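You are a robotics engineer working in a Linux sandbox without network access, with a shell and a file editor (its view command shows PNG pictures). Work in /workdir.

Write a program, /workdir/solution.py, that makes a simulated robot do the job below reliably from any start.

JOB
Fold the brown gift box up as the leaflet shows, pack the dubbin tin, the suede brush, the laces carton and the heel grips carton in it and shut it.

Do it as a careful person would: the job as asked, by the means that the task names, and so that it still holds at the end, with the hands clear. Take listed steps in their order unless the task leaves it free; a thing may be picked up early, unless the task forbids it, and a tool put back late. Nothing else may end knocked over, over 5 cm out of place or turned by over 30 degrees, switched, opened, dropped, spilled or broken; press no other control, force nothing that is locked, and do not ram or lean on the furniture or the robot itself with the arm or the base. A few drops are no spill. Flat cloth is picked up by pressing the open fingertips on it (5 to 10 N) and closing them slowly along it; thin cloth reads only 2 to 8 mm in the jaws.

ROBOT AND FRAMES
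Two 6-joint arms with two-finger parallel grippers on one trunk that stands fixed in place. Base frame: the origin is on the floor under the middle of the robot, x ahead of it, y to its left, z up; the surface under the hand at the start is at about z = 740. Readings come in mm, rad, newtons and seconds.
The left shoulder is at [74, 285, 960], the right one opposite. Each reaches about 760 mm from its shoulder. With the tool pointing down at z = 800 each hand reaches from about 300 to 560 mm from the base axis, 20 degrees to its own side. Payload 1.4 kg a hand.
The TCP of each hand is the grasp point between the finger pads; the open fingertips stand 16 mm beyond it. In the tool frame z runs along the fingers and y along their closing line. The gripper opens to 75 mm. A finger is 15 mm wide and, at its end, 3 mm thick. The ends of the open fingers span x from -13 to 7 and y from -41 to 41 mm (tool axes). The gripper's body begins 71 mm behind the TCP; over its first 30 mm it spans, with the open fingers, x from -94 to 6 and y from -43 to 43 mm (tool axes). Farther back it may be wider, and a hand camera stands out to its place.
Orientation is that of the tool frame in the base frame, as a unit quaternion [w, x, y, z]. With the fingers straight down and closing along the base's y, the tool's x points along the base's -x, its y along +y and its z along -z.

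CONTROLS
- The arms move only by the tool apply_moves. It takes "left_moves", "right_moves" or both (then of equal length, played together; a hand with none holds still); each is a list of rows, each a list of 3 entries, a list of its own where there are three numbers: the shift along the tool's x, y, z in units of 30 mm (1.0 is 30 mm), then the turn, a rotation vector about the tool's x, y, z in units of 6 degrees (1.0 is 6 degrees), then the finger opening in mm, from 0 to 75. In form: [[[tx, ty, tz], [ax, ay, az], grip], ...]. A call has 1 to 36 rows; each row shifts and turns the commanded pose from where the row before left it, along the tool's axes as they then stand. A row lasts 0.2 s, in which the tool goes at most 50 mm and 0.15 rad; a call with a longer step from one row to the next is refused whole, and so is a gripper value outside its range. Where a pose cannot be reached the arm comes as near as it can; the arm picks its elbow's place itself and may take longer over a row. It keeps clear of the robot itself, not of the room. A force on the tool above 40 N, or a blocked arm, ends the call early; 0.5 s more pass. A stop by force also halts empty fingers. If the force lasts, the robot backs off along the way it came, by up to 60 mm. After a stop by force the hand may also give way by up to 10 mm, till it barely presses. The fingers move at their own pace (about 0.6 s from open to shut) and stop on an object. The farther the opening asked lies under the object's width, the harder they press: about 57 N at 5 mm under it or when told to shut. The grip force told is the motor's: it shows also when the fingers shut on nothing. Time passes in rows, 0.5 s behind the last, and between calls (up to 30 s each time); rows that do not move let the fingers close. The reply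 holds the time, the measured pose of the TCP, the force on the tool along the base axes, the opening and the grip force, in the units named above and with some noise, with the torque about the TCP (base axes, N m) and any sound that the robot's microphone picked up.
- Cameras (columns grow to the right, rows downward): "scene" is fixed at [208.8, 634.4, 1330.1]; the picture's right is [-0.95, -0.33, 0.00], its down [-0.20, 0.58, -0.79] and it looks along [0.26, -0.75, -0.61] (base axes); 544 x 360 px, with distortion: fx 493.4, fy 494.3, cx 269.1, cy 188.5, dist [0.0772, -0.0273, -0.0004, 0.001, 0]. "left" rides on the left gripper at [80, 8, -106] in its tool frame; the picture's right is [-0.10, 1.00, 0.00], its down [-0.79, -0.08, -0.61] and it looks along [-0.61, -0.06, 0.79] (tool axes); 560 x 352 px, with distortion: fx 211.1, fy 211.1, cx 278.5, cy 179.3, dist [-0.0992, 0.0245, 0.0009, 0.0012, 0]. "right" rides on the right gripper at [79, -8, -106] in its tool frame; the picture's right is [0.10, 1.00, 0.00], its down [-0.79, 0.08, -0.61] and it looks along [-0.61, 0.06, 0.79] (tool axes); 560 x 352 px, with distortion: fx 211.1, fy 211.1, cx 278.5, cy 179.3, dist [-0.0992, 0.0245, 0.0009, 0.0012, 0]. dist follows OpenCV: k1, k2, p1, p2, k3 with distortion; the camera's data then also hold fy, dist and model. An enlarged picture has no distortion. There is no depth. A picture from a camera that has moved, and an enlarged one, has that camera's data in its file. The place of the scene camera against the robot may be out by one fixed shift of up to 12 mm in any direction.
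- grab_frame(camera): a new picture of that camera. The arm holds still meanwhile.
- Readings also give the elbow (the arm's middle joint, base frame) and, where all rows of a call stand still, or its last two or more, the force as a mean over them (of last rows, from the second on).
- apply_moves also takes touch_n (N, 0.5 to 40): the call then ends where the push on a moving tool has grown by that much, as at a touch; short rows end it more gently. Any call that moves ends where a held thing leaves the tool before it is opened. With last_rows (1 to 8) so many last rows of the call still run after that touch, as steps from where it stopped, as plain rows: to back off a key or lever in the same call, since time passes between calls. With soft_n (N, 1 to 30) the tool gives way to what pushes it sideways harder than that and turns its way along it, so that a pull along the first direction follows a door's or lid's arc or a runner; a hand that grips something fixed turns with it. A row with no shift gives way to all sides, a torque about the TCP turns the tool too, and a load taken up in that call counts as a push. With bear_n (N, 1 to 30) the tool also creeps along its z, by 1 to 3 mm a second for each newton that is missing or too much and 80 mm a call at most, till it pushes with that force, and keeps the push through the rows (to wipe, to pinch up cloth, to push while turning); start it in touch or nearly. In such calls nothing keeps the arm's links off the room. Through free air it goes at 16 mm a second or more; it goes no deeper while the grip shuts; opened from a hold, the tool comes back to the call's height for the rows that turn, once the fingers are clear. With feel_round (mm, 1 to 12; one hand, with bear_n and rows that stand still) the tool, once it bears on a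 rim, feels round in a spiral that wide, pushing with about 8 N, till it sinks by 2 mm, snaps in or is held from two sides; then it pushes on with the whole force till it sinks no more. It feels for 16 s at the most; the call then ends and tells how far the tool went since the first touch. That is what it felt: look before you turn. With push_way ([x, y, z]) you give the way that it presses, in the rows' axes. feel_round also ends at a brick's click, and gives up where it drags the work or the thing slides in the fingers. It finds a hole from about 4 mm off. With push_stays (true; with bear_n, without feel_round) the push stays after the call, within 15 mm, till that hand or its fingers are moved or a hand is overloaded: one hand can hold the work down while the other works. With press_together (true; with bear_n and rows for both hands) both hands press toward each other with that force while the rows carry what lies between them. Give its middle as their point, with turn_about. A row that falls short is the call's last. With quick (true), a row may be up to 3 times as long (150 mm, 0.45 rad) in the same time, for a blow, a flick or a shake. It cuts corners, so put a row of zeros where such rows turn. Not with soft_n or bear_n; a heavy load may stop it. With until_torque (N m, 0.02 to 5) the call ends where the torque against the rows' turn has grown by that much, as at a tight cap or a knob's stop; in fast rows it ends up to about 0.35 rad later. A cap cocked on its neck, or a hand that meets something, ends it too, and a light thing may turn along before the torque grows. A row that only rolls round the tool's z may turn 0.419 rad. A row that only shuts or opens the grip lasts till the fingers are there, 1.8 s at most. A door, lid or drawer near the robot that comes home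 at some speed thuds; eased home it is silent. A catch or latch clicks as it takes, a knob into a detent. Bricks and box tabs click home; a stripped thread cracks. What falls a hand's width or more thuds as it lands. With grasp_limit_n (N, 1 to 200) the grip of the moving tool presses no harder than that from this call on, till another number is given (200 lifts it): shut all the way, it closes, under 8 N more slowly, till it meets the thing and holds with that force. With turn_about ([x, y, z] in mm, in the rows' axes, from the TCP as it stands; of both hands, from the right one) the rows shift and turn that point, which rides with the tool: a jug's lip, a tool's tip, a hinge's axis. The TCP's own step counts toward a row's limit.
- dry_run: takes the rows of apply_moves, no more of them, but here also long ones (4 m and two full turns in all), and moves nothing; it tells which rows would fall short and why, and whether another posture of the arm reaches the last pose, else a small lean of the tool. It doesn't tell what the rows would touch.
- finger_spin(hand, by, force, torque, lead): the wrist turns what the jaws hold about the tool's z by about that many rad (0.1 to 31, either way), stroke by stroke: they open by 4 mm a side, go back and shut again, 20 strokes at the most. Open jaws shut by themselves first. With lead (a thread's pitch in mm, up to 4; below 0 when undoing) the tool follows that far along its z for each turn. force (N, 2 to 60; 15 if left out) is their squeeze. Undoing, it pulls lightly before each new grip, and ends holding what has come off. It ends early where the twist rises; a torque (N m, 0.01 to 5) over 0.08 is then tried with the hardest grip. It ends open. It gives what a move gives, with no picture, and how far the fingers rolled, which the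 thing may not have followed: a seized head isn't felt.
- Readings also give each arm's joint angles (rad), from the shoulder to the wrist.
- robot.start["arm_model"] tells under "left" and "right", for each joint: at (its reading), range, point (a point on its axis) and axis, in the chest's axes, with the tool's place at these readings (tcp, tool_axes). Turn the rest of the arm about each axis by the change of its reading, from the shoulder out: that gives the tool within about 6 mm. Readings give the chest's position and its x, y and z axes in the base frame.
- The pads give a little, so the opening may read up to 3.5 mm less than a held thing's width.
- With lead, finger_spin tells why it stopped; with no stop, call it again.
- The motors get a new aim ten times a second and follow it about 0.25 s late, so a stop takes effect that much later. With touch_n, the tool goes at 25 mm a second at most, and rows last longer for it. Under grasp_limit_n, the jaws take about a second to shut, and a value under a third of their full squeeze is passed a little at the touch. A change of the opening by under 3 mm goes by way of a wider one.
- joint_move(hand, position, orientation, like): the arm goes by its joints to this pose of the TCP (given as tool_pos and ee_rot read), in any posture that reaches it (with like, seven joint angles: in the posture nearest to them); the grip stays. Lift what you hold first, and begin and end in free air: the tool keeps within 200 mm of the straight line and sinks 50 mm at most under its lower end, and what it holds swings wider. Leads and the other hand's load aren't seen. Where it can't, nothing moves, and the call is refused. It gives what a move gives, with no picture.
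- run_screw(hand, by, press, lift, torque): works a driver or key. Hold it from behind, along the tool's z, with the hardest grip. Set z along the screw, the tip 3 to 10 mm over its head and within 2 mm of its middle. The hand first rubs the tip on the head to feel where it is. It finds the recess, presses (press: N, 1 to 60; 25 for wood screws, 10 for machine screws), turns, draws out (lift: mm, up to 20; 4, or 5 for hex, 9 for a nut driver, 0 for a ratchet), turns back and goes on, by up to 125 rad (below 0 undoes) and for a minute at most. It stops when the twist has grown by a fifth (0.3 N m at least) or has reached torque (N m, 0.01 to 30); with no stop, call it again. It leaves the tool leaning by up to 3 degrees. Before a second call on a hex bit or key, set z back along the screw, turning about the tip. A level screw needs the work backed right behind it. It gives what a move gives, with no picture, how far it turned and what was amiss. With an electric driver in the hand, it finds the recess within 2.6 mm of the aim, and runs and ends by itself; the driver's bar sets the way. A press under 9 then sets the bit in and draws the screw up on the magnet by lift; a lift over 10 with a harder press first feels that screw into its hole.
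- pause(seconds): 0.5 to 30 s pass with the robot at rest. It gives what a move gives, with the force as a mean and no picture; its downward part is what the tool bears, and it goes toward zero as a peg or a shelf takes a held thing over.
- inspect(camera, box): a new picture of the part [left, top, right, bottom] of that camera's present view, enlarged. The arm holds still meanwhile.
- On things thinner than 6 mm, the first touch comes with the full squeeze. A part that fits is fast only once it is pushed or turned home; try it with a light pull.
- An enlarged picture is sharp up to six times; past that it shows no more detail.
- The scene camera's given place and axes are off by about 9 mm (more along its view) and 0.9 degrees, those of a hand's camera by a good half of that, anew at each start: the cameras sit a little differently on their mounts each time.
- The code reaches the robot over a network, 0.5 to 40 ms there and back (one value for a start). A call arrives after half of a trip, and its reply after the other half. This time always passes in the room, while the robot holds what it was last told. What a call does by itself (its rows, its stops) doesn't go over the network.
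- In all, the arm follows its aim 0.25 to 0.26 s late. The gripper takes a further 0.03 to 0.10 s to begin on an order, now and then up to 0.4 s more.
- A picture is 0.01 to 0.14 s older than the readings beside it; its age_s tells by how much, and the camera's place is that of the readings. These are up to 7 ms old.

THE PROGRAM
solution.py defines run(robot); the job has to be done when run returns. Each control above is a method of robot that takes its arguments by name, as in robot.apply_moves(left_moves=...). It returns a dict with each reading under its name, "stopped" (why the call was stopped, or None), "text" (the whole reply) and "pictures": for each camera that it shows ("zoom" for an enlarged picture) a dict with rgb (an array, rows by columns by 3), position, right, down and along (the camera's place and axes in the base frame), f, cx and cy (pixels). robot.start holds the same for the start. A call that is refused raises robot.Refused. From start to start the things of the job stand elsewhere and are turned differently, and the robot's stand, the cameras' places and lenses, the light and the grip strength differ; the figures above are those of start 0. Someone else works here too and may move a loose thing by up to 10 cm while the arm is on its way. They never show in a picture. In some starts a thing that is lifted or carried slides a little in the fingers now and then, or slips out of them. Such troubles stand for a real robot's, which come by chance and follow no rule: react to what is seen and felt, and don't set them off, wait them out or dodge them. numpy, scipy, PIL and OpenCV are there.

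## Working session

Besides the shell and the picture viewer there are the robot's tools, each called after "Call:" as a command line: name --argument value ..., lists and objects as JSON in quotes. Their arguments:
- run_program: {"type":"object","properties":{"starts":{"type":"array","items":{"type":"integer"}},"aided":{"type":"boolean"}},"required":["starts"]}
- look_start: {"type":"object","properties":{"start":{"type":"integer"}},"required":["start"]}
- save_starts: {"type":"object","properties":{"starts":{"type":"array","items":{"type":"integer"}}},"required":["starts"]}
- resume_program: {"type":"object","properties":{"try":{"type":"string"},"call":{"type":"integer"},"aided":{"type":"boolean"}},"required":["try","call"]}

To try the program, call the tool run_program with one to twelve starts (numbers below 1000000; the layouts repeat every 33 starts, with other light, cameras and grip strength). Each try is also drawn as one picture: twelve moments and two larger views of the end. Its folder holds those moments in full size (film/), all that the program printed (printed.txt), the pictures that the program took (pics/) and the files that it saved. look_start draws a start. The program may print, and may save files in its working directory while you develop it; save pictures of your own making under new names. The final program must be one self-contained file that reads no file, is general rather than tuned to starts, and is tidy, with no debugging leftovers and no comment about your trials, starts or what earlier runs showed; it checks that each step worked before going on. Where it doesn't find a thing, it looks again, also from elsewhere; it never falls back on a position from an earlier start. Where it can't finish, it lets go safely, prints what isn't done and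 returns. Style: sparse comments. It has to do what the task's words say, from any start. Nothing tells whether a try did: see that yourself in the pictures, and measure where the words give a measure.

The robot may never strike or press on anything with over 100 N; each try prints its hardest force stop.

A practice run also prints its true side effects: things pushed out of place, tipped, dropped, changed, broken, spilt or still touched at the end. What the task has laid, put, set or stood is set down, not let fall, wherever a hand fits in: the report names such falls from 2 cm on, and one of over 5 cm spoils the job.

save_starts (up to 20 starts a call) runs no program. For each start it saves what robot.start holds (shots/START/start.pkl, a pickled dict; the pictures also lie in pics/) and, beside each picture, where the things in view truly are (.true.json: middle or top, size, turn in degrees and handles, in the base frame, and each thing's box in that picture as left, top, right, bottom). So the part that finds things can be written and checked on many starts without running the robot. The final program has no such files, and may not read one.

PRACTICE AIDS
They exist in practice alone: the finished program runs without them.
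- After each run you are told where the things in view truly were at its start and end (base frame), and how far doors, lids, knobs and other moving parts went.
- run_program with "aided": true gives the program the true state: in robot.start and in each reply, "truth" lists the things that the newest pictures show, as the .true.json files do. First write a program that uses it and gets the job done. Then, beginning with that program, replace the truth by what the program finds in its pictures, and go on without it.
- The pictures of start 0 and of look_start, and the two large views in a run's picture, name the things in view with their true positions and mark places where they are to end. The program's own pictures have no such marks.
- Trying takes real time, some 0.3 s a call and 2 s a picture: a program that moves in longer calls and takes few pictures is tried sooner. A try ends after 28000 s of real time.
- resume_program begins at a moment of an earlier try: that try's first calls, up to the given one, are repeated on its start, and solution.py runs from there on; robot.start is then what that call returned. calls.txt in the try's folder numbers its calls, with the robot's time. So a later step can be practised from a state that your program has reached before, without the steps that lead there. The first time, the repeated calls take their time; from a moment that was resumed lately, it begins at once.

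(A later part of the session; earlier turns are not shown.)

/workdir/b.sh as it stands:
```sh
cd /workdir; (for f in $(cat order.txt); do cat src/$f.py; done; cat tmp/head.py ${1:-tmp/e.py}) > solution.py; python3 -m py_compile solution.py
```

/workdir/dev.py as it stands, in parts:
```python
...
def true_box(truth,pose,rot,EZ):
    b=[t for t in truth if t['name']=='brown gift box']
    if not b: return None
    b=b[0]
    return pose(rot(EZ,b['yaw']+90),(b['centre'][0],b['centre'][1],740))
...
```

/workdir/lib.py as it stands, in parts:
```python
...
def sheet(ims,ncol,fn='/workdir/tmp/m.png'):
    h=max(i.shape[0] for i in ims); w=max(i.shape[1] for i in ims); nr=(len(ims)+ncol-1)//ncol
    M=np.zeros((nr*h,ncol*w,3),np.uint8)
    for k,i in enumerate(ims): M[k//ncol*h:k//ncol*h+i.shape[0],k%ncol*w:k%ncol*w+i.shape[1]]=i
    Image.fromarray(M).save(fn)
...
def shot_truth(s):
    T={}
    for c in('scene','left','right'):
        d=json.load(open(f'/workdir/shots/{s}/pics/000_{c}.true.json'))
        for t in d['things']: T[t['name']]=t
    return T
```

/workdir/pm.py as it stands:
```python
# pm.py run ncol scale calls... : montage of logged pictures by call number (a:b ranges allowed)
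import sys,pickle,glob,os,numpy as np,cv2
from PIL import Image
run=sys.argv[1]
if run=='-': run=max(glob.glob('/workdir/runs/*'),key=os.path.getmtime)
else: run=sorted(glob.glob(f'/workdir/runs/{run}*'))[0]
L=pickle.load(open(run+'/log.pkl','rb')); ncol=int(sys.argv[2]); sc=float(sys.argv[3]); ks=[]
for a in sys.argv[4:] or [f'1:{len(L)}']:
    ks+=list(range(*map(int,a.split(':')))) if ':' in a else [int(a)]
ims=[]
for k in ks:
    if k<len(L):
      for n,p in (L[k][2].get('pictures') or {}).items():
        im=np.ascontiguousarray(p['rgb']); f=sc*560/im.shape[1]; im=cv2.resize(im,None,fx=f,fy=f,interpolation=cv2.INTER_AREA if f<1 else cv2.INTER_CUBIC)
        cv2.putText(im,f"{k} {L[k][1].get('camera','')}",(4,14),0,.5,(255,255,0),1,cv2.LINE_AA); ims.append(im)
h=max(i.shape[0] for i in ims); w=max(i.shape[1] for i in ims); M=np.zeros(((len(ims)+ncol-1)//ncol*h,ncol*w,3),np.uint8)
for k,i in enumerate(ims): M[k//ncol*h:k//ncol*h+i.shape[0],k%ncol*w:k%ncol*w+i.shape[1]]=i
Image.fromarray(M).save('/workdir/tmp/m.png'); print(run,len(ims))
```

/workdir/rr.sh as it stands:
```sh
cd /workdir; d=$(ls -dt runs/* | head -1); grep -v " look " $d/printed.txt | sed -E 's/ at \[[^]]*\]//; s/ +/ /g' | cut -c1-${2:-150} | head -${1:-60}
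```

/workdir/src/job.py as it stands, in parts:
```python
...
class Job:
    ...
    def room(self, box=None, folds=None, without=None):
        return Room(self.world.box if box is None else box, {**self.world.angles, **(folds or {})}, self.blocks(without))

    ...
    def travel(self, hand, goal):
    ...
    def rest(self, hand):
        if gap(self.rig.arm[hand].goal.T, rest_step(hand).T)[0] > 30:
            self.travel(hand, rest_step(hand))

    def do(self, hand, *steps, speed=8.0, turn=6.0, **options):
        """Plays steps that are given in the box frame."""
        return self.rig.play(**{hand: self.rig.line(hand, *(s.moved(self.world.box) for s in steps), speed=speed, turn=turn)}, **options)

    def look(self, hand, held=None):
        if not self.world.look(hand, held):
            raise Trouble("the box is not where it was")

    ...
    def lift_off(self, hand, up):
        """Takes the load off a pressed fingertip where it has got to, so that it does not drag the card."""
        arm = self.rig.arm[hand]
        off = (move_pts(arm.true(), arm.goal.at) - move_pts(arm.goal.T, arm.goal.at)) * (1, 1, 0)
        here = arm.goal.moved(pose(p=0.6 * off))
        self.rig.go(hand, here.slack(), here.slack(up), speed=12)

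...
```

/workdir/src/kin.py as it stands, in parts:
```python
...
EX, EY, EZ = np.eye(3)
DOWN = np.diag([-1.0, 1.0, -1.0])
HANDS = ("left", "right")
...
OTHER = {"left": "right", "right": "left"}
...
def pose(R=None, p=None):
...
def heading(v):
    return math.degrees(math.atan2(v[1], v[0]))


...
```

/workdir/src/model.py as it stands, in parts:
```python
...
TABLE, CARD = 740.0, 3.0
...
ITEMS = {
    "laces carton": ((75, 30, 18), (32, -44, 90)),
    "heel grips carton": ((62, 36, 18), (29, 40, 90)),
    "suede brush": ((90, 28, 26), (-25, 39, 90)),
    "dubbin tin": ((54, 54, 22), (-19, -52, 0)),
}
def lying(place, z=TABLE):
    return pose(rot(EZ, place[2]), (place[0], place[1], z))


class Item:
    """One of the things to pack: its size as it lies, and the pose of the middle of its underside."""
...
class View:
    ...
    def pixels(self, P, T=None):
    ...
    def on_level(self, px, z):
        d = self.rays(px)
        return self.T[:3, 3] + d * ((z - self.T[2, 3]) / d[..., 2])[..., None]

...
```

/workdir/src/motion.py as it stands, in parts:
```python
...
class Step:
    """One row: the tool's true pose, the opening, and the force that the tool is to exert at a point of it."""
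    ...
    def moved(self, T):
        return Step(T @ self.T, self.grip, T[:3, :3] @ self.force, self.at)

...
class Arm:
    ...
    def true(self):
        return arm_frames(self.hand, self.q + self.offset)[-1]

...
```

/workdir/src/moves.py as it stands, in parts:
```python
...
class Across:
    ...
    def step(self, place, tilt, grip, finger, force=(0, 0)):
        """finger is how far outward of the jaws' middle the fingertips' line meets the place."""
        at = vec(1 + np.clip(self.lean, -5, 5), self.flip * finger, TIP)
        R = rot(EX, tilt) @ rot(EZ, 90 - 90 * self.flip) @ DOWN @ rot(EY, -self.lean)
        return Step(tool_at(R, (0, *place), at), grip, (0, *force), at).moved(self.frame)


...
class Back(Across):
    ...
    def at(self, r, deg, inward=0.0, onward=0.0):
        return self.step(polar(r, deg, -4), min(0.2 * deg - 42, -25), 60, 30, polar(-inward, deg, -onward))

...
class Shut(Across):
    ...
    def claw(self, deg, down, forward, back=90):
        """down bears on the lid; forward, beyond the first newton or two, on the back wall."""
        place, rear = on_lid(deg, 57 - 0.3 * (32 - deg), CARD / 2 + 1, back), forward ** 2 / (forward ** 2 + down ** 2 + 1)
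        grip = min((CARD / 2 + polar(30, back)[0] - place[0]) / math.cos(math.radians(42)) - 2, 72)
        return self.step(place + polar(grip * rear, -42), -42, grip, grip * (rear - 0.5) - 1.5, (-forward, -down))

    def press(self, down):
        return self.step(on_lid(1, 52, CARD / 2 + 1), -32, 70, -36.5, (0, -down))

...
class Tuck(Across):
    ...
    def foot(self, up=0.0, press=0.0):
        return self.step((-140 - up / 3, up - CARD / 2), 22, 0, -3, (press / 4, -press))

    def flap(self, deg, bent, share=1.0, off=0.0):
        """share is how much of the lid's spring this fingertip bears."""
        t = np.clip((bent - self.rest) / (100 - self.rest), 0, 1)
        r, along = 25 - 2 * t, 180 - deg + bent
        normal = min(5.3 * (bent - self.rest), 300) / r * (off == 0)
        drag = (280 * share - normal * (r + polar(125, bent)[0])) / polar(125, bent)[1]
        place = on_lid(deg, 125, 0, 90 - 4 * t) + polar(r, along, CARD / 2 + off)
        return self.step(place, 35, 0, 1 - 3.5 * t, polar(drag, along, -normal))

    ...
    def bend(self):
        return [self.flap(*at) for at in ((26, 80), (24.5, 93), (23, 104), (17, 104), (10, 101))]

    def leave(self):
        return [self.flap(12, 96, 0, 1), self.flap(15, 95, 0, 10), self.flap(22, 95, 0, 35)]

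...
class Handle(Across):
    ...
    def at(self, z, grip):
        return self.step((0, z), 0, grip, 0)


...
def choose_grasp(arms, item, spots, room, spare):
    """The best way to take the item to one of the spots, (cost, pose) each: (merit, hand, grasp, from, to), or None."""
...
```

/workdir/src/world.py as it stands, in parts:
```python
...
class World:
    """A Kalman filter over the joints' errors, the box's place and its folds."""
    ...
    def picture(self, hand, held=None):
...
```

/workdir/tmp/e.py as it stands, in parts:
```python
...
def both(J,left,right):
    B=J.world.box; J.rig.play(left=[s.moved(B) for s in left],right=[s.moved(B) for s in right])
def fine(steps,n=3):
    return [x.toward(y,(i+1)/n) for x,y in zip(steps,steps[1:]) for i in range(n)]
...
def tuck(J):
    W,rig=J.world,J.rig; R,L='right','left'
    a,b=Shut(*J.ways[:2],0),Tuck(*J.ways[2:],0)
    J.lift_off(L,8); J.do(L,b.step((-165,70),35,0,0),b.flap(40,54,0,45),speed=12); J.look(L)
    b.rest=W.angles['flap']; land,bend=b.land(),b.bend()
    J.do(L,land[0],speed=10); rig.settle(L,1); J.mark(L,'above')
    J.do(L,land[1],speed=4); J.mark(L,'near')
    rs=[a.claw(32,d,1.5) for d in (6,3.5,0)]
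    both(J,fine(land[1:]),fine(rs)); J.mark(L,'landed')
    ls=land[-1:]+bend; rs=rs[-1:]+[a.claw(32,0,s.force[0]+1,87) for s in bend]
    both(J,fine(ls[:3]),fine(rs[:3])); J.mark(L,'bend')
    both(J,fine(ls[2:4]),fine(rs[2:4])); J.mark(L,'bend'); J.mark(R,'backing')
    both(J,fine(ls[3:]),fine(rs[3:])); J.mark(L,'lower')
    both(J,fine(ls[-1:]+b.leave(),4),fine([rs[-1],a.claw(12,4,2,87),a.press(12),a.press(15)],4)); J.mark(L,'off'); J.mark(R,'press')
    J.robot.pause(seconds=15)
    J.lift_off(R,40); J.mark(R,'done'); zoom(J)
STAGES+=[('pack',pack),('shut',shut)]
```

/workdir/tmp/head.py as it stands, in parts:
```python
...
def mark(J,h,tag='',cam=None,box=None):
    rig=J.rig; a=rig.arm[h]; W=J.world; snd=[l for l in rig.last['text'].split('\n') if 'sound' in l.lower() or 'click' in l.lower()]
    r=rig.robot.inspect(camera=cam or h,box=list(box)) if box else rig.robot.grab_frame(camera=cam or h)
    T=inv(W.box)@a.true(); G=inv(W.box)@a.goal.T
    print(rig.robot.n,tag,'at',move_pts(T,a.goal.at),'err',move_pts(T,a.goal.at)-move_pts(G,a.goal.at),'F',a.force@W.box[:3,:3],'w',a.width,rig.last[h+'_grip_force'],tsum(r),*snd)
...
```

Call:
resume_program --try "060_start4" --call 412 --aided true

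```text
start 4: the program ran to its end; ended at 904 s after 125 calls; force stops 0; side effects: gift lid is still touched; gift front is still touched; picture: runs/069_start4/film.png
truly, at the start (base frame, mm): brown gift box middle [369.0, -44.0, 741.0], turned -91.0 degrees; dubbin tin middle [432.0, 230.0, 751.0], turned 20.0 degrees; brown gift box inside top [370.0, -44.0, 743.0], turned -91.0 degrees; suede brush middle [327.0, 188.0, 753.0], turned 8.0 degrees; laces carton middle [494.0, -262.0, 749.0], turned 38.0 degrees; heel grips carton middle [277.0, -295.0, 749.0], turned 24.0 degrees; brown gift box right front ear middle [275.0, -165.0, 741.0], turned to -0.0 degrees (shut 90.0, open 0.0); brown gift box right side middle [366.0, -168.0, 741.0], turned to 0.0 degrees (shut 90.0, open 0.0); brown gift box front wall middle [279.0, -43.0, 741.0], turned to -0.0 degrees (shut 90.0, open 0.0); brown gift box wall top middle [255.0, -42.0, 741.0], turned to -0.0 degrees (shut 90.0, open 0.0); brown gift box inner wall middle [230.0, -41.0, 741.0], turned to 0.0 degrees (shut 90.0, open 0.0); brown gift box left front ear middle [280.0, 80.0, 741.0], turned to -0.0 degrees (shut 90.0, open 0.0); brown gift box right back ear middle [455.0, -169.0, 741.0], turned to 0.0 degrees (shut 90.0, open 0.0); brown gift box left side middle [371.0, 79.0, 741.0], turned to 0.0 degrees (shut 90.0, open 0.0); brown gift box back wall middle [458.0, -46.0, 741.0], turned to -0.0 degrees (shut 90.0, open 0.0); brown gift box left back ear middle [460.0, 77.0, 741.0], turned to 0.0 degrees (shut 90.0, open 0.0)
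truly, at the end (base frame, mm): brown gift box middle [432.0, -9.0, 741.0], turned 157.0 degrees; dubbin tin middle [392.0, 36.0, 754.0], turned -20.0 degrees; brown gift box inside top [431.0, -11.0, 743.0], turned 157.0 degrees; suede brush middle [478.0, -1.0, 756.0], turned -23.0 degrees; laces carton middle [374.0, -26.0, 752.0], turned 158.0 degrees; heel grips carton middle [452.0, -51.0, 752.0], turned -22.0 degrees; brown gift box front wall middle [458.0, 53.0, 763.0], turned to 89.3 degrees (shut 90.0, open 0.0); brown gift box inner wall middle [455.0, 47.0, 763.0], turned to 85.1 degrees (shut 90.0, open 0.0); brown gift box wall top middle [456.0, 50.0, 784.0], turned to 93.9 degrees (shut 90.0, open 0.0); brown gift box back wall middle [406.0, -72.0, 763.0], turned to 90.6 degrees (shut 90.0, open 0.0); brown gift box lid middle [426.0, -23.0, 819.0], turned to 56.0 degrees (shut 90.0, open 0.0); brown gift box right front ear middle [388.0, 79.0, 763.0], turned to 89.5 degrees (shut 90.0, open 0.0); brown gift box left back ear middle [478.0, -98.0, 763.0], turned to 90.0 degrees (shut 90.0, open 0.0); brown gift box right back ear middle [336.0, -39.0, 763.0], turned to 90.0 degrees (shut 90.0, open 0.0); brown gift box lid flap middle [452.0, 40.0, 847.0], turned to 54.2 degrees (shut 90.0, open 0.0); brown gift box left lid wing middle [519.0, -50.0, 807.0], turned to 93.3 degrees (shut 90.0, open 0.0)
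truly, parts that move: brown gift box right front ear turns from 90 (shut) to 0 (open) degrees: -0 at the start, -0 to 89.5 on the way, 89.5 at the end; brown gift box right side turns from 90 (shut) to 0 (open) degrees: 0 at the start, 0 to 89.6 on the way, 89.6 at the end; brown gift box front wall turns from 90 (shut) to 0 (open) degrees: -0 at the start, -0 to 89.3 on the way, 89.3 at the end; brown gift box wall top turns from 90 (shut) to 0 (open) degrees: -0 at the start, -0 to 94 on the way, 93.9 at the end; brown gift box inner wall turns from 90 (shut) to 0 (open) degrees: 0 at the start, 0 to 85.1 on the way, 85.1 at the end; brown gift box left front ear turns from 90 (shut) to 0 (open) degrees: -0 at the start, -0 to -0 on the way, -0 at the end; brown gift box right back ear turns from 90 (shut) to 0 (open) degrees: 0 at the start, 0 to 90.1 on the way, 90 at the end; brown gift box left side turns from 90 (shut) to 0 (open) degrees: 0 at the start, 0 to 89.6 on the way, 89.6 at the end
10, 741]y247t0 Rfe=90 flap=54 Rs=90 fw=89 wt=94 iw=85 Rw=84
475 look left True q=0.45 n=126 box[432, -10, 741]y247t0 wt=94 iw=85 fw=89 Ls=90 Lbe=86 bw=44 flap=54 Rs=90 Rbe=86 Lw=93
483 down at [-24.8  38.5  23.2] err [ 0.2 -0.5  6.2] F [1.2 4.  9.6] w 27.3 28.9 box[432, -10, 741]y247t0 iw=85 wt=94 fw=89 Ls=90 Lbe=86 bw=44 Rs=90 flap=54 Rbe=86
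pick dubbin tin (np.float64(7.996714809520719), 'left') 0 -70.00000000000001 -113.05712402588142
pick dubbin tin (np.float64(7.999204066897592), 'left') 0 -70.00000000000001 -113.0
   carry 0 0.25 0
497 gripped at [-222.6  -84.2   13.3] err [-1.3  8.6  1.3] F [ 0.9  0.1 -0.2] w 52.5 28.1 box[431, -10, 741]y247t0 flap=54 fw=89 wt=94 iw=85 Rw=84 Rs=90
500 look left True q=0.42 n=173 box[431, -10, 741]y247t0 Rs=90 wt=94 iw=85 fw=89 Rbe=86 bw=44 flap=54 Rw=84 Lbe=86 Ls=90
508 down at [-18.9 -49.4  16.2] err [0.1 2.6 3.2] F [-1.3 -2.8  8. ] w 52.5 27.7 box[431, -10, 741]y247t0 Rs=90 iw=85 fw=89 wt=94 Rbe=86 bw=44 flap=54 Ls=90 Lbe=86 Rw=84
   lies dubbin tin [-26.7 -53.9  14. ] 93 0
   lies suede brush [-25.6  40.2  16. ] 90 0
   lies laces carton [ 37.4 -46.   12. ] -89 0
   lies heel grips carton [29.7 35.5 12. ] 91 0
CKPT pack call 513
Shut 10.0 -1 0
Tuck 9.0 -1 10
515 look left True q=0.46 n=179 box[431, -10, 741]y247t0 wt=94 fw=89 iw=85 Rfe=90 flap=54 Ls=90 Rs=90 Lbe=86 Rbe=86 bw=44
521 foot at [-71.1  -2.6  -1. ] err [ 1.4 -2.6 -1. ] F [-2.9 -3.2 13.7] w 0.0 0.1 box[431, -10, 741]y247t0 fw=89 iw=85 wt=94 Rfe=90 Ls=90 Rs=90 flap=54 bw=44 Lbe=86 Rbe=86
523 look right True q=0.43 n=86 box[431, -10, 741]y247t0 fw=89 iw=85 wt=94 Rfe=90 flap=54 Ls=90 Rs=90 bw=44 Lbe=86
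528 sweep at [ 98.5   1.2 118.3] err [-1.1  1.2  2.2] F [ 4.8 -4.7  1.4] w 71.6 0.1 box[432, -9, 741]y247t0 fw=89 iw=85 wt=94 lid=3 Rfe=90 flap=54 bw=72 Lw=93 Rw=84 Ls=90
530 sweep at [55.4  1.5 98. ] err [-0.7  1.5 -2.4] F [ 6.7 -4.8  3. ] w 71.6 0.0 box[432, -9, 741]y247t0 fw=89 iw=85 wt=94 lid=7 bw=91 Rfe=90 Lbe=90 Rbe=90 Lw=93 flap=54
532 sweep at [29.9  1.2 87.6] err [-0.6  1.2 -0.3] F [ 7.  -4.5  6.1] w 71.6 0.2 box[432, -9, 741]y247t0 fw=89 iw=85 wt=94 lid=37 bw=91 Rfe=90 Lbe=90 Rbe=90 Lw=93 Rw=84
534 sweep at [19.5  0.9 76.9] err [-1.5  0.9 -0.7] F [ 5.3 -3.4  6.2] w 71.8 0.7 box[432, -9, 741]y247t0 fw=89 iw=85 wt=94 bw=91 lid=53 Rfe=90 Lbe=90 Rbe=90 flap=54 Lw=93
536 claw at [25.6  1.  69.3] err [ 2.4  1.  -5.1] F [ 4.7 -4.   6.1] w 63.6 1.2 box[432, -9, 741]y247t0 fw=89 iw=85 wt=94 bw=91 lid=56 Rfe=90 Lbe=90 Rbe=90 flap=54 Lw=93
CKPT shut call 537
```

```bash
cd /workdir; sh rr.sh 70 200
```

```text
resumed back 412
pick laces carton (np.float64(8.013390377891849), 'right') -12 -100.00000000000001 -22.024591619350378
pick laces carton (np.float64(8.0132298367888), 'right') -12 -100.00000000000001 -22.000000000000014
 carry 110 0.25 35
423 gripped err [ 0.9 -3.6 -1.4] F [ 0.5 -1.6 2. ] w 28.8 26.9 box[434, -7, 741]y248t0 Lw=93 lid=1 flap=54 Lbe=86 bw=47 Rw=84 Ls=90 Rbe=86
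434 down err [ 1.1 -1.1 3. ] F [-0.5 -0.1 9.4] w 28.8 26.3 box[434, -7, 741]y248t0 Rbe=86 Rs=90 bw=47 Rfe=90 iw=85 wt=94 fw=89 lid=1 Rw=84 Lbe=86
pick heel grips carton (np.float64(6.243837437832113), 'right') 0 24.000000000000004 -22.049399210267328
pick heel grips carton (np.float64(6.241497113685675), 'right') 0 24.000000000000004 -22.000000000000014
 carry 110 0.25 0
448 gripped err [-1.1 4.1 4.7] F [ 0.3 1.6 -0.2] w 34.6 26.5 box[432, -6, 741]y248t0 flap=54 Rw=84 Lw=93 bw=46
457 down err [ 1.8 -1.2 4.8] F [-6.1 5.1 13.1] w 34.6 26.1 box[432, -6, 741]y248t0 Lbe=86 bw=46 Ls=90 iw=85 wt=94 fw=89 Rbe=86 Lw=93 Rs=90
pick suede brush (np.float64(6.179370276688932), 'left') 15 8.0 -21.908394451678863
pick suede brush (np.float64(6.169013568500395), 'left') 15 8.0 -23.000000000000007
 carry 0 0.25 0
472 gripped err [ 1.7 -0. 0.8] F [0. 0.2 0.3] w 27.3 29.1 box[432, -10, 741]y247t0 Rfe=90 flap=54 Rs=90 fw=89 wt=94 iw=85 Rw=84
483 down err [ 0.2 -0.5 6.2] F [1.2 4. 9.6] w 27.3 28.9 box[432, -10, 741]y247t0 iw=85 wt=94 fw=89 Ls=90 Lbe=86 bw=44 Rs=90 flap=54 Rbe=86
pick dubbin tin (np.float64(7.996714809520719), 'left') 0 -70.00000000000001 -113.05712402588142
pick dubbin tin (np.float64(7.999204066897592), 'left') 0 -70.00000000000001 -113.0
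 carry 0 0.25 0
497 gripped err [-1.3 8.6 1.3] F [ 0.9 0.1 -0.2] w 52.5 28.1 box[431, -10, 741]y247t0 flap=54 fw=89 wt=94 iw=85 Rw=84 Rs=90
508 down err [0.1 2.6 3.2] F [-1.3 -2.8 8. ] w 52.5 27.7 box[431, -10, 741]y247t0 Rs=90 iw=85 fw=89 wt=94 Rbe=86 bw=44 flap=54 Ls=90 Lbe=86 Rw=84
 lies dubbin tin [-26.7 -53.9 14. ] 93 0
 lies suede brush [-25.6 40.2 16. ] 90 0
 lies laces carton [ 37.4 -46. 12. ] -89 0
 lies heel grips carton [29.7 35.5 12. ] 91 0
CKPT pack call 513
Shut 10.0 -1 0
Tuck 9.0 -1 10
521 foot err [ 1.4 -2.6 -1. ] F [-2.9 -3.2 13.7] w 0.0 0.1 box[431, -10, 741]y247t0 fw=89 iw=85 wt=94 Rfe=90 Ls=90 Rs=90 flap=54 bw=44 Lbe=86 Rbe=86
528 sweep err [-1.1 1.2 2.2] F [ 4.8 -4.7 1.4] w 71.6 0.1 box[432, -9, 741]y247t0 fw=89 iw=85 wt=94 lid=3 Rfe=90 flap=54 bw=72 Lw=93 Rw=84 Ls=90
530 sweep err [-0.7 1.5 -2.4] F [ 6.7 -4.8 3. ] w 71.6 0.0 box[432, -9, 741]y247t0 fw=89 iw=85 wt=94 lid=7 bw=91 Rfe=90 Lbe=90 Rbe=90 Lw=93 flap=54
532 sweep err [-0.6 1.2 -0.3] F [ 7. -4.5 6.1] w 71.6 0.2 box[432, -9, 741]y247t0 fw=89 iw=85 wt=94 lid=37 bw=91 Rfe=90 Lbe=90 Rbe=90 Lw=93 Rw=84
534 sweep err [-1.5 0.9 -0.7] F [ 5.3 -3.4 6.2] w 71.8 0.7 box[432, -9, 741]y247t0 fw=89 iw=85 wt=94 bw=91 lid=53 Rfe=90 Lbe=90 Rbe=90 flap=54 Lw=93
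536 claw err [ 2.4 1. -5.1] F [ 4.7 -4. 6.1] w 63.6 1.2 box[432, -9, 741]y247t0 fw=89 iw=85 wt=94 bw=91 lid=56 Rfe=90 Lbe=90 Rbe=90 flap=54 Lw=93
CKPT shut call 537
```

```bash
cd /workdir
python3 - <<'E'
p='/workdir/src/moves.py'; s=open(p).read()
s=s.replace("r, along = 25 - 2 * t, 180 - deg + bent","r, along = 18 - t, 180 - deg + bent")
s=s.replace("((26, 80), (24.5, 93), (23, 104), (17, 104), (10, 101))","((26.5, 80), (25.5, 91), (24.5, 100), (18, 100), (11, 98))")
open(p,'w').write(s)
p='/workdir/tmp/e.py'; s=open(p).read()
s=s.replace("('shut',shut)]","('shut',shut),('tuck',tuck)]")
s=s.replace("J.lift_off(L,8); J.do(L,b.step((-165,70),35,0,0)","J.do(L,b.foot(0),b.foot(12),speed=6); J.do(L,b.step((-165,70),35,0,0)")
s=s.replace("    both(J,fine(ls[3:]),fine(rs[3:])); J.mark(L,'lower')","    both(J,fine(ls[3:5]),fine(rs[3:5])); J.mark(L,'lower')\n    both(J,fine(ls[4:]),fine(rs[4:])); J.mark(L,'lower')")
s=s.replace("    both(J,fine(ls[-1:]+b.leave(),4),fine([rs[-1],a.claw(12,4,2,87),a.press(12),a.press(15)],4))","    both(J,fine(ls[-1:]*2+b.leave(),4),fine([rs[-1],a.claw(11,6,rs[-1].force[0]*-1,87),a.claw(11,8,1,87),a.press(12),a.press(15)],4))")
open(p,'w').write(s)
E
sh b.sh
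```

```text
(no output)
```

Call:
resume_program --try "069_start4" --call 537 --aided true

```text
start 4: the program ran to its end; ended at 946 s after 29 calls; force stops 0; side effects: none; picture: runs/070_start4/film.png
truly, at the start (base frame, mm): brown gift box middle [369.0, -44.0, 741.0], turned -91.0 degrees; dubbin tin middle [432.0, 230.0, 751.0], turned 20.0 degrees; brown gift box inside top [370.0, -44.0, 743.0], turned -91.0 degrees; suede brush middle [327.0, 188.0, 753.0], turned 8.0 degrees; laces carton middle [494.0, -262.0, 749.0], turned 38.0 degrees; heel grips carton middle [277.0, -295.0, 749.0], turned 24.0 degrees; brown gift box right front ear middle [275.0, -165.0, 741.0], turned to -0.0 degrees (shut 90.0, open 0.0); brown gift box right side middle [366.0, -168.0, 741.0], turned to 0.0 degrees (shut 90.0, open 0.0); brown gift box front wall middle [279.0, -43.0, 741.0], turned to -0.0 degrees (shut 90.0, open 0.0); brown gift box wall top middle [255.0, -42.0, 741.0], turned to -0.0 degrees (shut 90.0, open 0.0); brown gift box inner wall middle [230.0, -41.0, 741.0], turned to 0.0 degrees (shut 90.0, open 0.0); brown gift box left front ear middle [280.0, 80.0, 741.0], turned to -0.0 degrees (shut 90.0, open 0.0); brown gift box right back ear middle [455.0, -169.0, 741.0], turned to 0.0 degrees (shut 90.0, open 0.0); brown gift box left side middle [371.0, 79.0, 741.0], turned to 0.0 degrees (shut 90.0, open 0.0); brown gift box back wall middle [458.0, -46.0, 741.0], turned to -0.0 degrees (shut 90.0, open 0.0); brown gift box left back ear middle [460.0, 77.0, 741.0], turned to 0.0 degrees (shut 90.0, open 0.0)
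truly, at the end (base frame, mm): brown gift box middle [426.0, -17.0, 741.0], turned 158.0 degrees; brown gift box back wall middle [400.0, -80.0, 763.0], turned to 87.7 degrees (shut 90.0, open 0.0); brown gift box lid middle [424.0, -23.0, 781.0], turned to 95.3 degrees (shut 90.0, open 0.0); brown gift box wall top middle [451.0, 43.0, 784.0], turned to 93.9 degrees (shut 90.0, open 0.0); brown gift box front wall middle [452.0, 46.0, 763.0], turned to 89.3 degrees (shut 90.0, open 0.0); brown gift box inner wall middle [449.0, 39.0, 763.0], turned to 85.2 degrees (shut 90.0, open 0.0); brown gift box right front ear middle [382.0, 71.0, 763.0], turned to 89.5 degrees (shut 90.0, open 0.0); brown gift box left lid wing middle [514.0, -58.0, 765.0], turned to 91.1 degrees (shut 90.0, open 0.0); brown gift box right lid wing middle [334.0, 15.0, 765.0], turned to 87.5 degrees (shut 90.0, open 0.0); brown gift box left side middle [520.0, -56.0, 763.0], turned to 89.7 degrees (shut 90.0, open 0.0); brown gift box right side middle [332.0, 21.0, 763.0], turned to 89.7 degrees (shut 90.0, open 0.0); toe stop middle [435.0, 362.0, 769.0], turned -90.0 degrees; leaflet middle [780.0, 23.0, 855.0], turned -88.0 degrees; red skate truck middle [514.0, 417.0, 771.0], turned -90.0 degrees; parts board middle [413.0, 417.0, 759.0], turned -90.0 degrees
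truly, parts that move: brown gift box right front ear turns from 90 (shut) to 0 (open) degrees: -0 at the start, -0 to 89.5 on the way, 89.5 at the end; brown gift box right side turns from 90 (shut) to 0 (open) degrees: 0 at the start, 0 to 89.7 on the way, 89.7 at the end; brown gift box front wall turns from 90 (shut) to 0 (open) degrees: -0 at the start, -0 to 89.3 on the way, 89.3 at the end; brown gift box wall top turns from 90 (shut) to 0 (open) degrees: -0 at the start, -0 to 94 on the way, 93.9 at the end; brown gift box inner wall turns from 90 (shut) to 0 (open) degrees: 0 at the start, 0 to 85.2 on the way, 85.2 at the end; brown gift box left front ear turns from 90 (shut) to 0 (open) degrees: -0 at the start, -0 to -0 on the way, -0 at the end; brown gift box right back ear turns from 90 (shut) to 0 (open) degrees: 0 at the start, 0 to 90.1 on the way, 89.1 at the end; brown gift box left side turns from 90 (shut) to 0 (open) degrees: 0 at the start, 0 to 89.7 on the way, 89.7 at the end
resumed shut 537
540 look left True q=0.44 n=120 box[432, -9, 741]y247t0 bw=91 lid=57 flap=54 Lbe=90 Rbe=90 Lw=93 Rw=87 Ls=90 wt=94 Rs=90
545 above at [-38.3  -0.9 132.7] err [-0.9 -0.9 -0.8] F [ 0.2 -1.3 -1.9] w 0.0 0.0 box[432, -9, 741]y247t0 bw=91 flap=54 lid=57 Lbe=90 Rbe=90 wt=94 Lw=93 Rw=87 iw=85 fw=89
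547 near at [-51.2   3.3 111. ] err [2.4 3.3 1.2] F [1.2 1.  2.9] w 0.0 0.0 box[432, -9, 741]y247t0 flap=54 bw=91 lid=58 wt=94 Lbe=90 Rbe=90 iw=85 fw=89 Lw=93 Rw=87
549 landed at [-53.6   3.3  90.6] err [ 3.5  3.3 -2.9] F [-1.   1.9  3.3] w 0.0 0.1 box[431, -11, 741]y247t0 flap=57 bw=89 lid=66 wt=94 Lbe=90 fw=89 iw=85 Rbe=90 Lw=93 Ls=90
551 bend at [-43.3   0.8  78.9] err [ 8.2  0.8 -4.3] F [-10.5   1.3   6.2] w 0.0 0.1 box[429, -14, 741]y248t0 flap=87 bw=84 lid=74 wt=94 iw=85 fw=89 Lbe=89 Rbe=89 Lw=93 Rw=87
553 bend at [-40.3  -0.1  75.4] err [ 8.6 -0.1 -4.8] F [-13.3   0.1   7.6] w 0.0 0.0 box[428, -14, 741]y248t0 flap=106 bw=85 lid=75 wt=94 iw=85 fw=89 Lbe=89 Rbe=89 Lw=93 Rw=87
554 backing at [66.   2.7 34.3] err [-2.9  2.7 -0.9] F [ 4.2  6.8 -4.9] w 64.3 3.9 box[428, -14, 741]y248t0 flap=107 bw=85 lid=75 wt=94 iw=85 fw=89 Rw=87 Ls=90 Rs=90
556 lower at [-41.5  -0.2  64.8] err [10.7 -0.2 -1.6] F [-11.8   1.2   6.2] w 0.0 0.0 box[428, -15, 741]y248t0 flap=115 wt=94 bw=85 lid=80 iw=85 fw=89 Ls=90 Rw=87 Rs=90
558 lower at [-43.3  -0.6  50.1] err [11.4 -0.6 -1.2] F [-9.6 -0.1  5. ] w 0.0 0.0 box[428, -15, 741]y248t0 wt=94 flap=117 iw=85 fw=89 bw=86 lid=86 Ls=90 Rw=87 Rs=90
560 off at [-83.1  -3.6  81.6] err [ 2.6 -3.6 -4. ] F [ 0.1  1.8 -4.3] w 0.0 0.0 box[426, -17, 741]y248t0 bw=88 lid=95 wt=94 fw=89 iw=85 flap=84 Ls=90 Rw=88 Rs=90
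561 press at [22.4 -0.6 40.2] err [ 6.8 -0.6 -7.7] F [ 3.1 -1.5 15.8] w 70.6 3.8 box[426, -17, 741]y248t0 bw=88 lid=95 wt=94 fw=89 iw=85 flap=84 Ls=90 Rw=88 Rs=90
564 done at [23.7 -0.1 85.1] err [ 4.1  0.3 -2.8] F [ 0.2 -0.8 -4. ] w 69.7 0.1 box[426, -17, 741]y248t0 bw=88 lid=95 wt=94 fw=89 iw=85 flap=84 Rfe=90 Ls=90 Rw=88 Rs=90
CKPT tuck call 566
```

```bash
cd /workdir; grep -v " look " $(ls -dt runs/* | head -1)/printed.txt | sed -E 's/(fw|iw|wt|Rfe|Lfe|Rs|Ls|Rbe|Lbe)=[0-9]+ ?//g'
```

```text
resumed shut 537
545 above at [-38.3  -0.9 132.7] err [-0.9 -0.9 -0.8] F [ 0.2 -1.3 -1.9] w 0.0 0.0 box[432, -9, 741]y247t0 bw=91 flap=54 lid=57 Lw=93 Rw=87 
547 near at [-51.2   3.3 111. ] err [2.4 3.3 1.2] F [1.2 1.  2.9] w 0.0 0.0 box[432, -9, 741]y247t0 flap=54 bw=91 lid=58 Lw=93 Rw=87
549 landed at [-53.6   3.3  90.6] err [ 3.5  3.3 -2.9] F [-1.   1.9  3.3] w 0.0 0.1 box[431, -11, 741]y247t0 flap=57 bw=89 lid=66 Lw=93 
551 bend at [-43.3   0.8  78.9] err [ 8.2  0.8 -4.3] F [-10.5   1.3   6.2] w 0.0 0.1 box[429, -14, 741]y248t0 flap=87 bw=84 lid=74 Lw=93 Rw=87
553 bend at [-40.3  -0.1  75.4] err [ 8.6 -0.1 -4.8] F [-13.3   0.1   7.6] w 0.0 0.0 box[428, -14, 741]y248t0 flap=106 bw=85 lid=75 Lw=93 Rw=87
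554 backing at [66.   2.7 34.3] err [-2.9  2.7 -0.9] F [ 4.2  6.8 -4.9] w 64.3 3.9 box[428, -14, 741]y248t0 flap=107 bw=85 lid=75 Rw=87 
556 lower at [-41.5  -0.2  64.8] err [10.7 -0.2 -1.6] F [-11.8   1.2   6.2] w 0.0 0.0 box[428, -15, 741]y248t0 flap=115 bw=85 lid=80 Rw=87 
558 lower at [-43.3  -0.6  50.1] err [11.4 -0.6 -1.2] F [-9.6 -0.1  5. ] w 0.0 0.0 box[428, -15, 741]y248t0 flap=117 bw=86 lid=86 Rw=87 
560 off at [-83.1  -3.6  81.6] err [ 2.6 -3.6 -4. ] F [ 0.1  1.8 -4.3] w 0.0 0.0 box[426, -17, 741]y248t0 bw=88 lid=95 flap=84 Rw=88 
561 press at [22.4 -0.6 40.2] err [ 6.8 -0.6 -7.7] F [ 3.1 -1.5 15.8] w 70.6 3.8 box[426, -17, 741]y248t0 bw=88 lid=95 flap=84 Rw=88 
564 done at [23.7 -0.1 85.1] err [ 4.1  0.3 -2.8] F [ 0.2 -0.8 -4. ] w 69.7 0.1 box[426, -17, 741]y248t0 bw=88 lid=95 flap=84 Rw=88 
CKPT tuck call 566
```

```bash
cd /workdir
./py pm.py - 3 1 545 549 553 558 564 565
```

```text
/workdir/runs/070_start4 6
```

View /workdir/tmp/m.png

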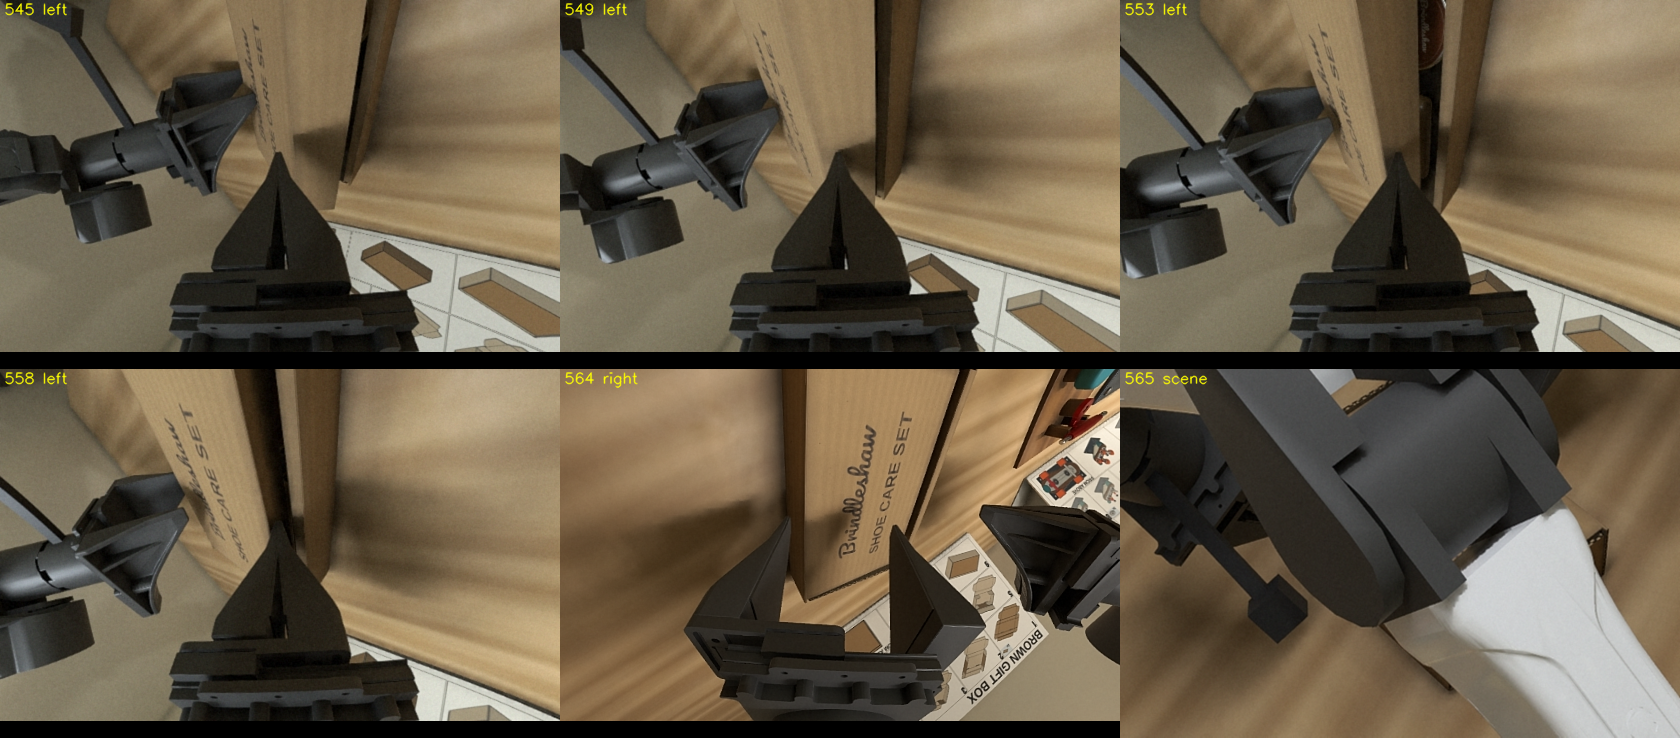

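```bash
cd /workdir; cat > tmp/lay.py <<'E'
from lib import *
for s in range(33):
    st=pickle.load(open(f'shots/{s}/start.pkl','rb')); p=st['pictures']['scene']; v=View(p); T=shot_truth(s)
    c=v.on_level(v.c,740)
    pb=T.get('parts board'); lf=T.get('leaflet')
    print(s,v.T[:3,3],'aims',c[:2],'f',round(p['f']),v.size,'L',np.array(st['left_tool_pos']),'R',np.array(st['right_tool_pos']),'board',pb and pb['centre'][:2],'leaf',lf and lf['centre'][:2])
print(pb,lf)
E
./py tmp/lay.py; ./py -c "
from lib import *
for s in range(33):
    T=shot_truth(s)
    for k in('parts board','leaflet'):
        if k in T: print(T[k]); 
    if s>3: break"
```

```text
0 [ 208.8  634.4 1330.1] aims [456.5 -83. ] f 493 [544. 360.] L [272.1  30.8 952.9] R [ 342.4 -288.6  994.1] board None leaf None
1 [ 115.5  801.7 1501.7] aims [ 546.5 -221.2] f 493 [544. 360.] L [272.8   7.3 953.6] R [ 299.3 -257.3 1002.9] board None leaf None
2 [ 321.4  600.1 1635.6] aims [ 482.  -134.6] f 493 [544. 360.] L [281.1 439.1 991.8] R [ 278.5 -184.2 1011.6] board None leaf None
3 [ 305.1  -54.8 1798.2] aims [445.6   9.3] f 422 [544. 360.] L [300.7 393.2 949.5] R [ 360.1 -256.   950.6] board None leaf None
4 [  94.2  528.3 1524.5] aims [ 399.9 -136.4] f 474 [544. 360.] L [ 260.1   77.8 1014.9] R [ 298.3 -146.   980. ] board None leaf None
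5 [ 268.2  528.1 1392.1] aims [ 455. -109.] f 493 [544. 360.] L [270.7  -4.1 980.6] R [ 319.3 -231.4  950.6] board None leaf None
6 [ 252.1  541.6 1426.4] aims [550.5 -82.9] f 492 [544. 360.] L [320.1 102.5 978.7] R [ 324.6 -223.6  949.9] board None leaf None
7 [ 207.4   40.6 1791.6] aims [403.9  55.3] f 440 [544. 360.] L [300.6 398.7 946.7] R [ 326.6 -221.   950.6] board None leaf None
8 [ 246.5  606.5 1403.7] aims [540.9 -83.1] f 470 [544. 360.] L [321.1  88.4 950.9] R [ 356.4 -168.   950.6] board None leaf None
9 [ 277.6  547.7 1489.1] aims [ 460.5 -142. ] f 378 [544. 360.] L [325.6  84.  951.1] R [ 291.6 -160.1  986.2] board None leaf None
10 [ 339.1  562.4 1635.6] aims [ 493.5 -107.2] f 493 [544. 360.] L [358.8 471.  951.5] R [ 343.8 -194.7  950.5] board None leaf None
11 [ 143.6  -53.9 2111. ] aims [439.6  80.8] f 493 [544. 360.] L [ 282.6  436.  1013.9] R [ 297.8 -148.7  973.6] board None leaf None
12 [ 225.2  467.3 1572.8] aims [500.1 -67.9] f 418 [544. 360.] L [ 254.9   92.4 1018.7] R [ 304.9 -131.   951.5] board None leaf None
13 [ 155.9  736.2 1339.4] aims [ 313.4 -119.4] f 479 [544. 360.] L [316.6 100.4 951.2] R [ 324.4 -224.7  950.4] board None leaf None
14 [  -5.5  151.4 2062.9] aims [ 479.4 -126.9] f 493 [544. 360.] L [265.3  56.9 953.5] R [ 295.7 -260.   998.1] board None leaf None
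15 [ 178.3  595.8 1472.8] aims [469.6  -9.6] f 446 [544. 360.] L [309.6 123.9 989.2] R [ 356.2 -167.8  950.7] board None leaf None
16 [-463.9 1350.9 2126.9] aims [ 474.1 -227.8] f 493 [544. 360.] L [322.   82.3 951.4] R [ 349.  -294.1  950.5] board None leaf None
17 [ 105.3  482.8 1629.9] aims [368.5 -24.6] f 395 [544. 360.] L [ 289.6  422.1 1009.2] R [ 343.1 -195.6  950.8] board None leaf None
18 [ 199.5  503.8 1379.1] aims [ 560.8 -173.6] f 387 [544. 360.] L [271.8  38.8 951.9] R [ 326.7 -220.6  950. ] board None leaf None
19 [ 135.3  442.9 1594.4] aims [453.1 -92.5] f 321 [544. 360.] L [303.3 390.8 949.7] R [ 329.8 -257.8  950.9] board None leaf None
20 [ 176.7  843.7 1535.6] aims [527.8 -86.5] f 493 [544. 360.] L [ 268.6   41.7 1003.3] R [ 323.5 -225.4  950.7] board None leaf None
21 [ 139.2  857.9 1510.4] aims [ 542.9 -231.4] f 493 [544. 360.] L [272.3  26.  952.4] R [ 293.3 -264.8 1006.9] board None leaf None
22 [ 329.1  640.4 1346.5] aims [ 511.4 -121.4] f 363 [544. 360.] L [267.9  58.2 951.6] R [ 340.6 -196.5  950.1] board None leaf None
23 [ 323.3  602.  1371.9] aims [ 471.2 -166.5] f 382 [544. 360.] L [ 260.2   76.9 1001. ] R [ 297. -149.  992.] board None leaf None
24 [ 293.4  609.7 1566.5] aims [457. -41.] f 346 [544. 360.] L [372.7 448.3 951.3] R [ 344.5 -270.5  977.5] board [463.0, 367.0] leaf None
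25 [ 145.5  544.9 1430. ] aims [513.4 -16.3] f 440 [544. 360.] L [ 258.6   93.1 1011.1] R [ 305.5 -128.8  952. ] board None leaf None
26 [ 165.1  -84.4 1744.2] aims [370.1 -80.8] f 443 [544. 360.] L [271.7  26.3 953.5] R [ 274.6 -284.5 1006.1] board None leaf None
27 [ 164.8  404.6 1493.5] aims [471.1 -84.1] f 424 [544. 360.] L [265.9  66.8 974.2] R [ 341.7 -196.5  951.4] board None leaf None
28 [-107.7  945.7 2050. ] aims [394.7 -90.7] f 493 [544. 360.] L [307.1 124.7 950.6] R [ 300.7 -142.  1019.5] board None leaf None
29 [  42.6  853.5 1560.7] aims [ 586.  -128.1] f 493 [544. 360.] L [325.2  79.6 952.1] R [ 287.3 -169.7 1015.1] board None leaf None
30 [ 263.7  653.2 1417. ] aims [415.5 -61.6] f 464 [544. 360.] L [261.7  75.9 996.2] R [ 336.5 -205.9  950.5] board None leaf None
31 [ 322.4 -143.9 1759.7] aims [ 465.  -163.2] f 396 [544. 360.] L [270.  -20.1 953.1] R [ 288.8 -300.4 1024. ] board None leaf None
32 [ 138.6 -289.9 1745.2] aims [ 363.  -145.5] f 314 [544. 360.] L [270.4  42.  951.7] R [ 283.6 -274.  1004.5] board None leaf None
None None
```

```bash
cd /workdir; cat > tmp/crops.py <<'E'
from lib import *
ims=[]
for n in ITEMS:
    row=[]
    for s in range(33):
        st=pickle.load(open(f'shots/{s}/start.pkl','rb'))
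        for c in('left','right','scene'):
            d=json.load(open(f'shots/{s}/pics/000_{c}.true.json'))
            t=[t for t in d['things'] if t['name']==n]
            if not t or (c=='scene' and s%4): continue
            t=t[0]; b=[v for k,v in t.items() if 'box' in k][0]; cx,cy=(b[0]+b[2])//2,(b[1]+b[3])//2
            im=cv2.getRectSubPix(st['pictures'][c]['rgb'],(80,80),(float(cx),float(cy))); im=cv2.resize(im,(128,128),interpolation=cv2.INTER_CUBIC)
            cv2.putText(im,f'{s}{c[0]}',(2,12),0,.45,(255,255,255),1); row.append(im)
    ims+=(row+[row[0]*0]*26)[:26]
sheet(ims,13)
L=pickle.load(open('runs/070_start4/log.pkl','rb')); print(L[565][2]['pictures']['zoom']['rgb'].shape,L[565][1])
E
./py tmp/crops.py
```

```text
Traceback (most recent call last):
  File "/workdir/tmp/crops.py", line 11, in <module>
    t=t[0]; b=[v for k,v in t.items() if 'box' in k][0]; cx,cy=(b[0]+b[2])//2,(b[1]+b[3])//2
              ~~~~~~~~~~~~~~~~~~~~~~~~~~~~~~~~~~~~~~^^^
IndexError: list index out of range
```

View /workdir/tmp/m.png

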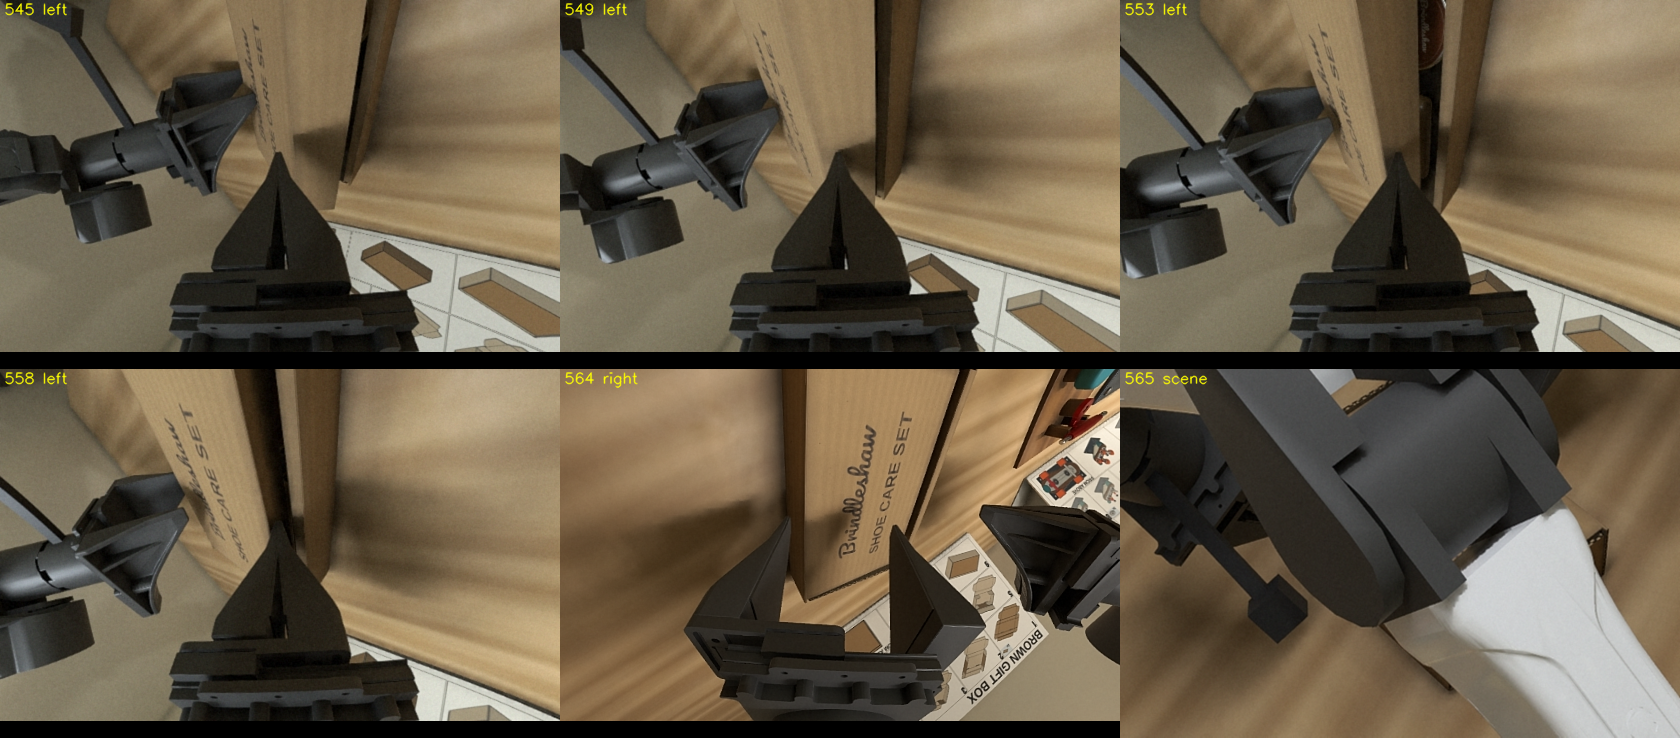

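```bash
cd /workdir; cp tmp/e.py tmp/e_chain.py; cat > tmp/e_survey.py <<'E'
def tiles(J):
    v=View(J.scene0)
    for y0,y1 in((-560,-60),(-140,360)):
        px=v.pixels([(x,y,TABLE) for x in(150,750) for y in(y0,y1)])
        lo,hi=np.maximum(px.min(0),0),np.minimum(px.max(0),v.size)
        J.robot.inspect(camera='scene',box=[int(lo[0]),int(lo[1]),int(hi[0]),int(hi[1])])
def survey(J):
    B=true_box(J.robot.start['truth'],pose,rot,EZ)
    J.world=World(J.rig,(B[0,3],B[1,3],heading(B[:3,0])),(2,2,1))
    for t in J.robot.start['truth']:
        if t['name'] in ITEMS: J.items[t['name']]=Item(t['name'],lying((*t['centre'][:2],t['yaw'])))
    tiles(J)
    J.travel('right',Step(pose(DOWN,(300,-300,980)),75)); J.travel('left',Step(pose(DOWN,(300,250,980)),75))
    tiles(J)
    for h in HANDS: J.world.picture(h); J.world.look(h)
    for n,it in J.items.items():
        b=choose_grasp(J.rig.arm,it,[(0,it.T)],J.room(without=it),20)
        if not b: print('no grasp',n); continue
        _,h,g,A,_=b; print(n,h,g.lean); J.rest(OTHER[h]); J.travel(h,g.at(66,45).moved(A)); J.world.picture(h)
STAGES=[('survey',survey)]
E
sh b.sh tmp/e_survey.py
```

```text
(no output)
```

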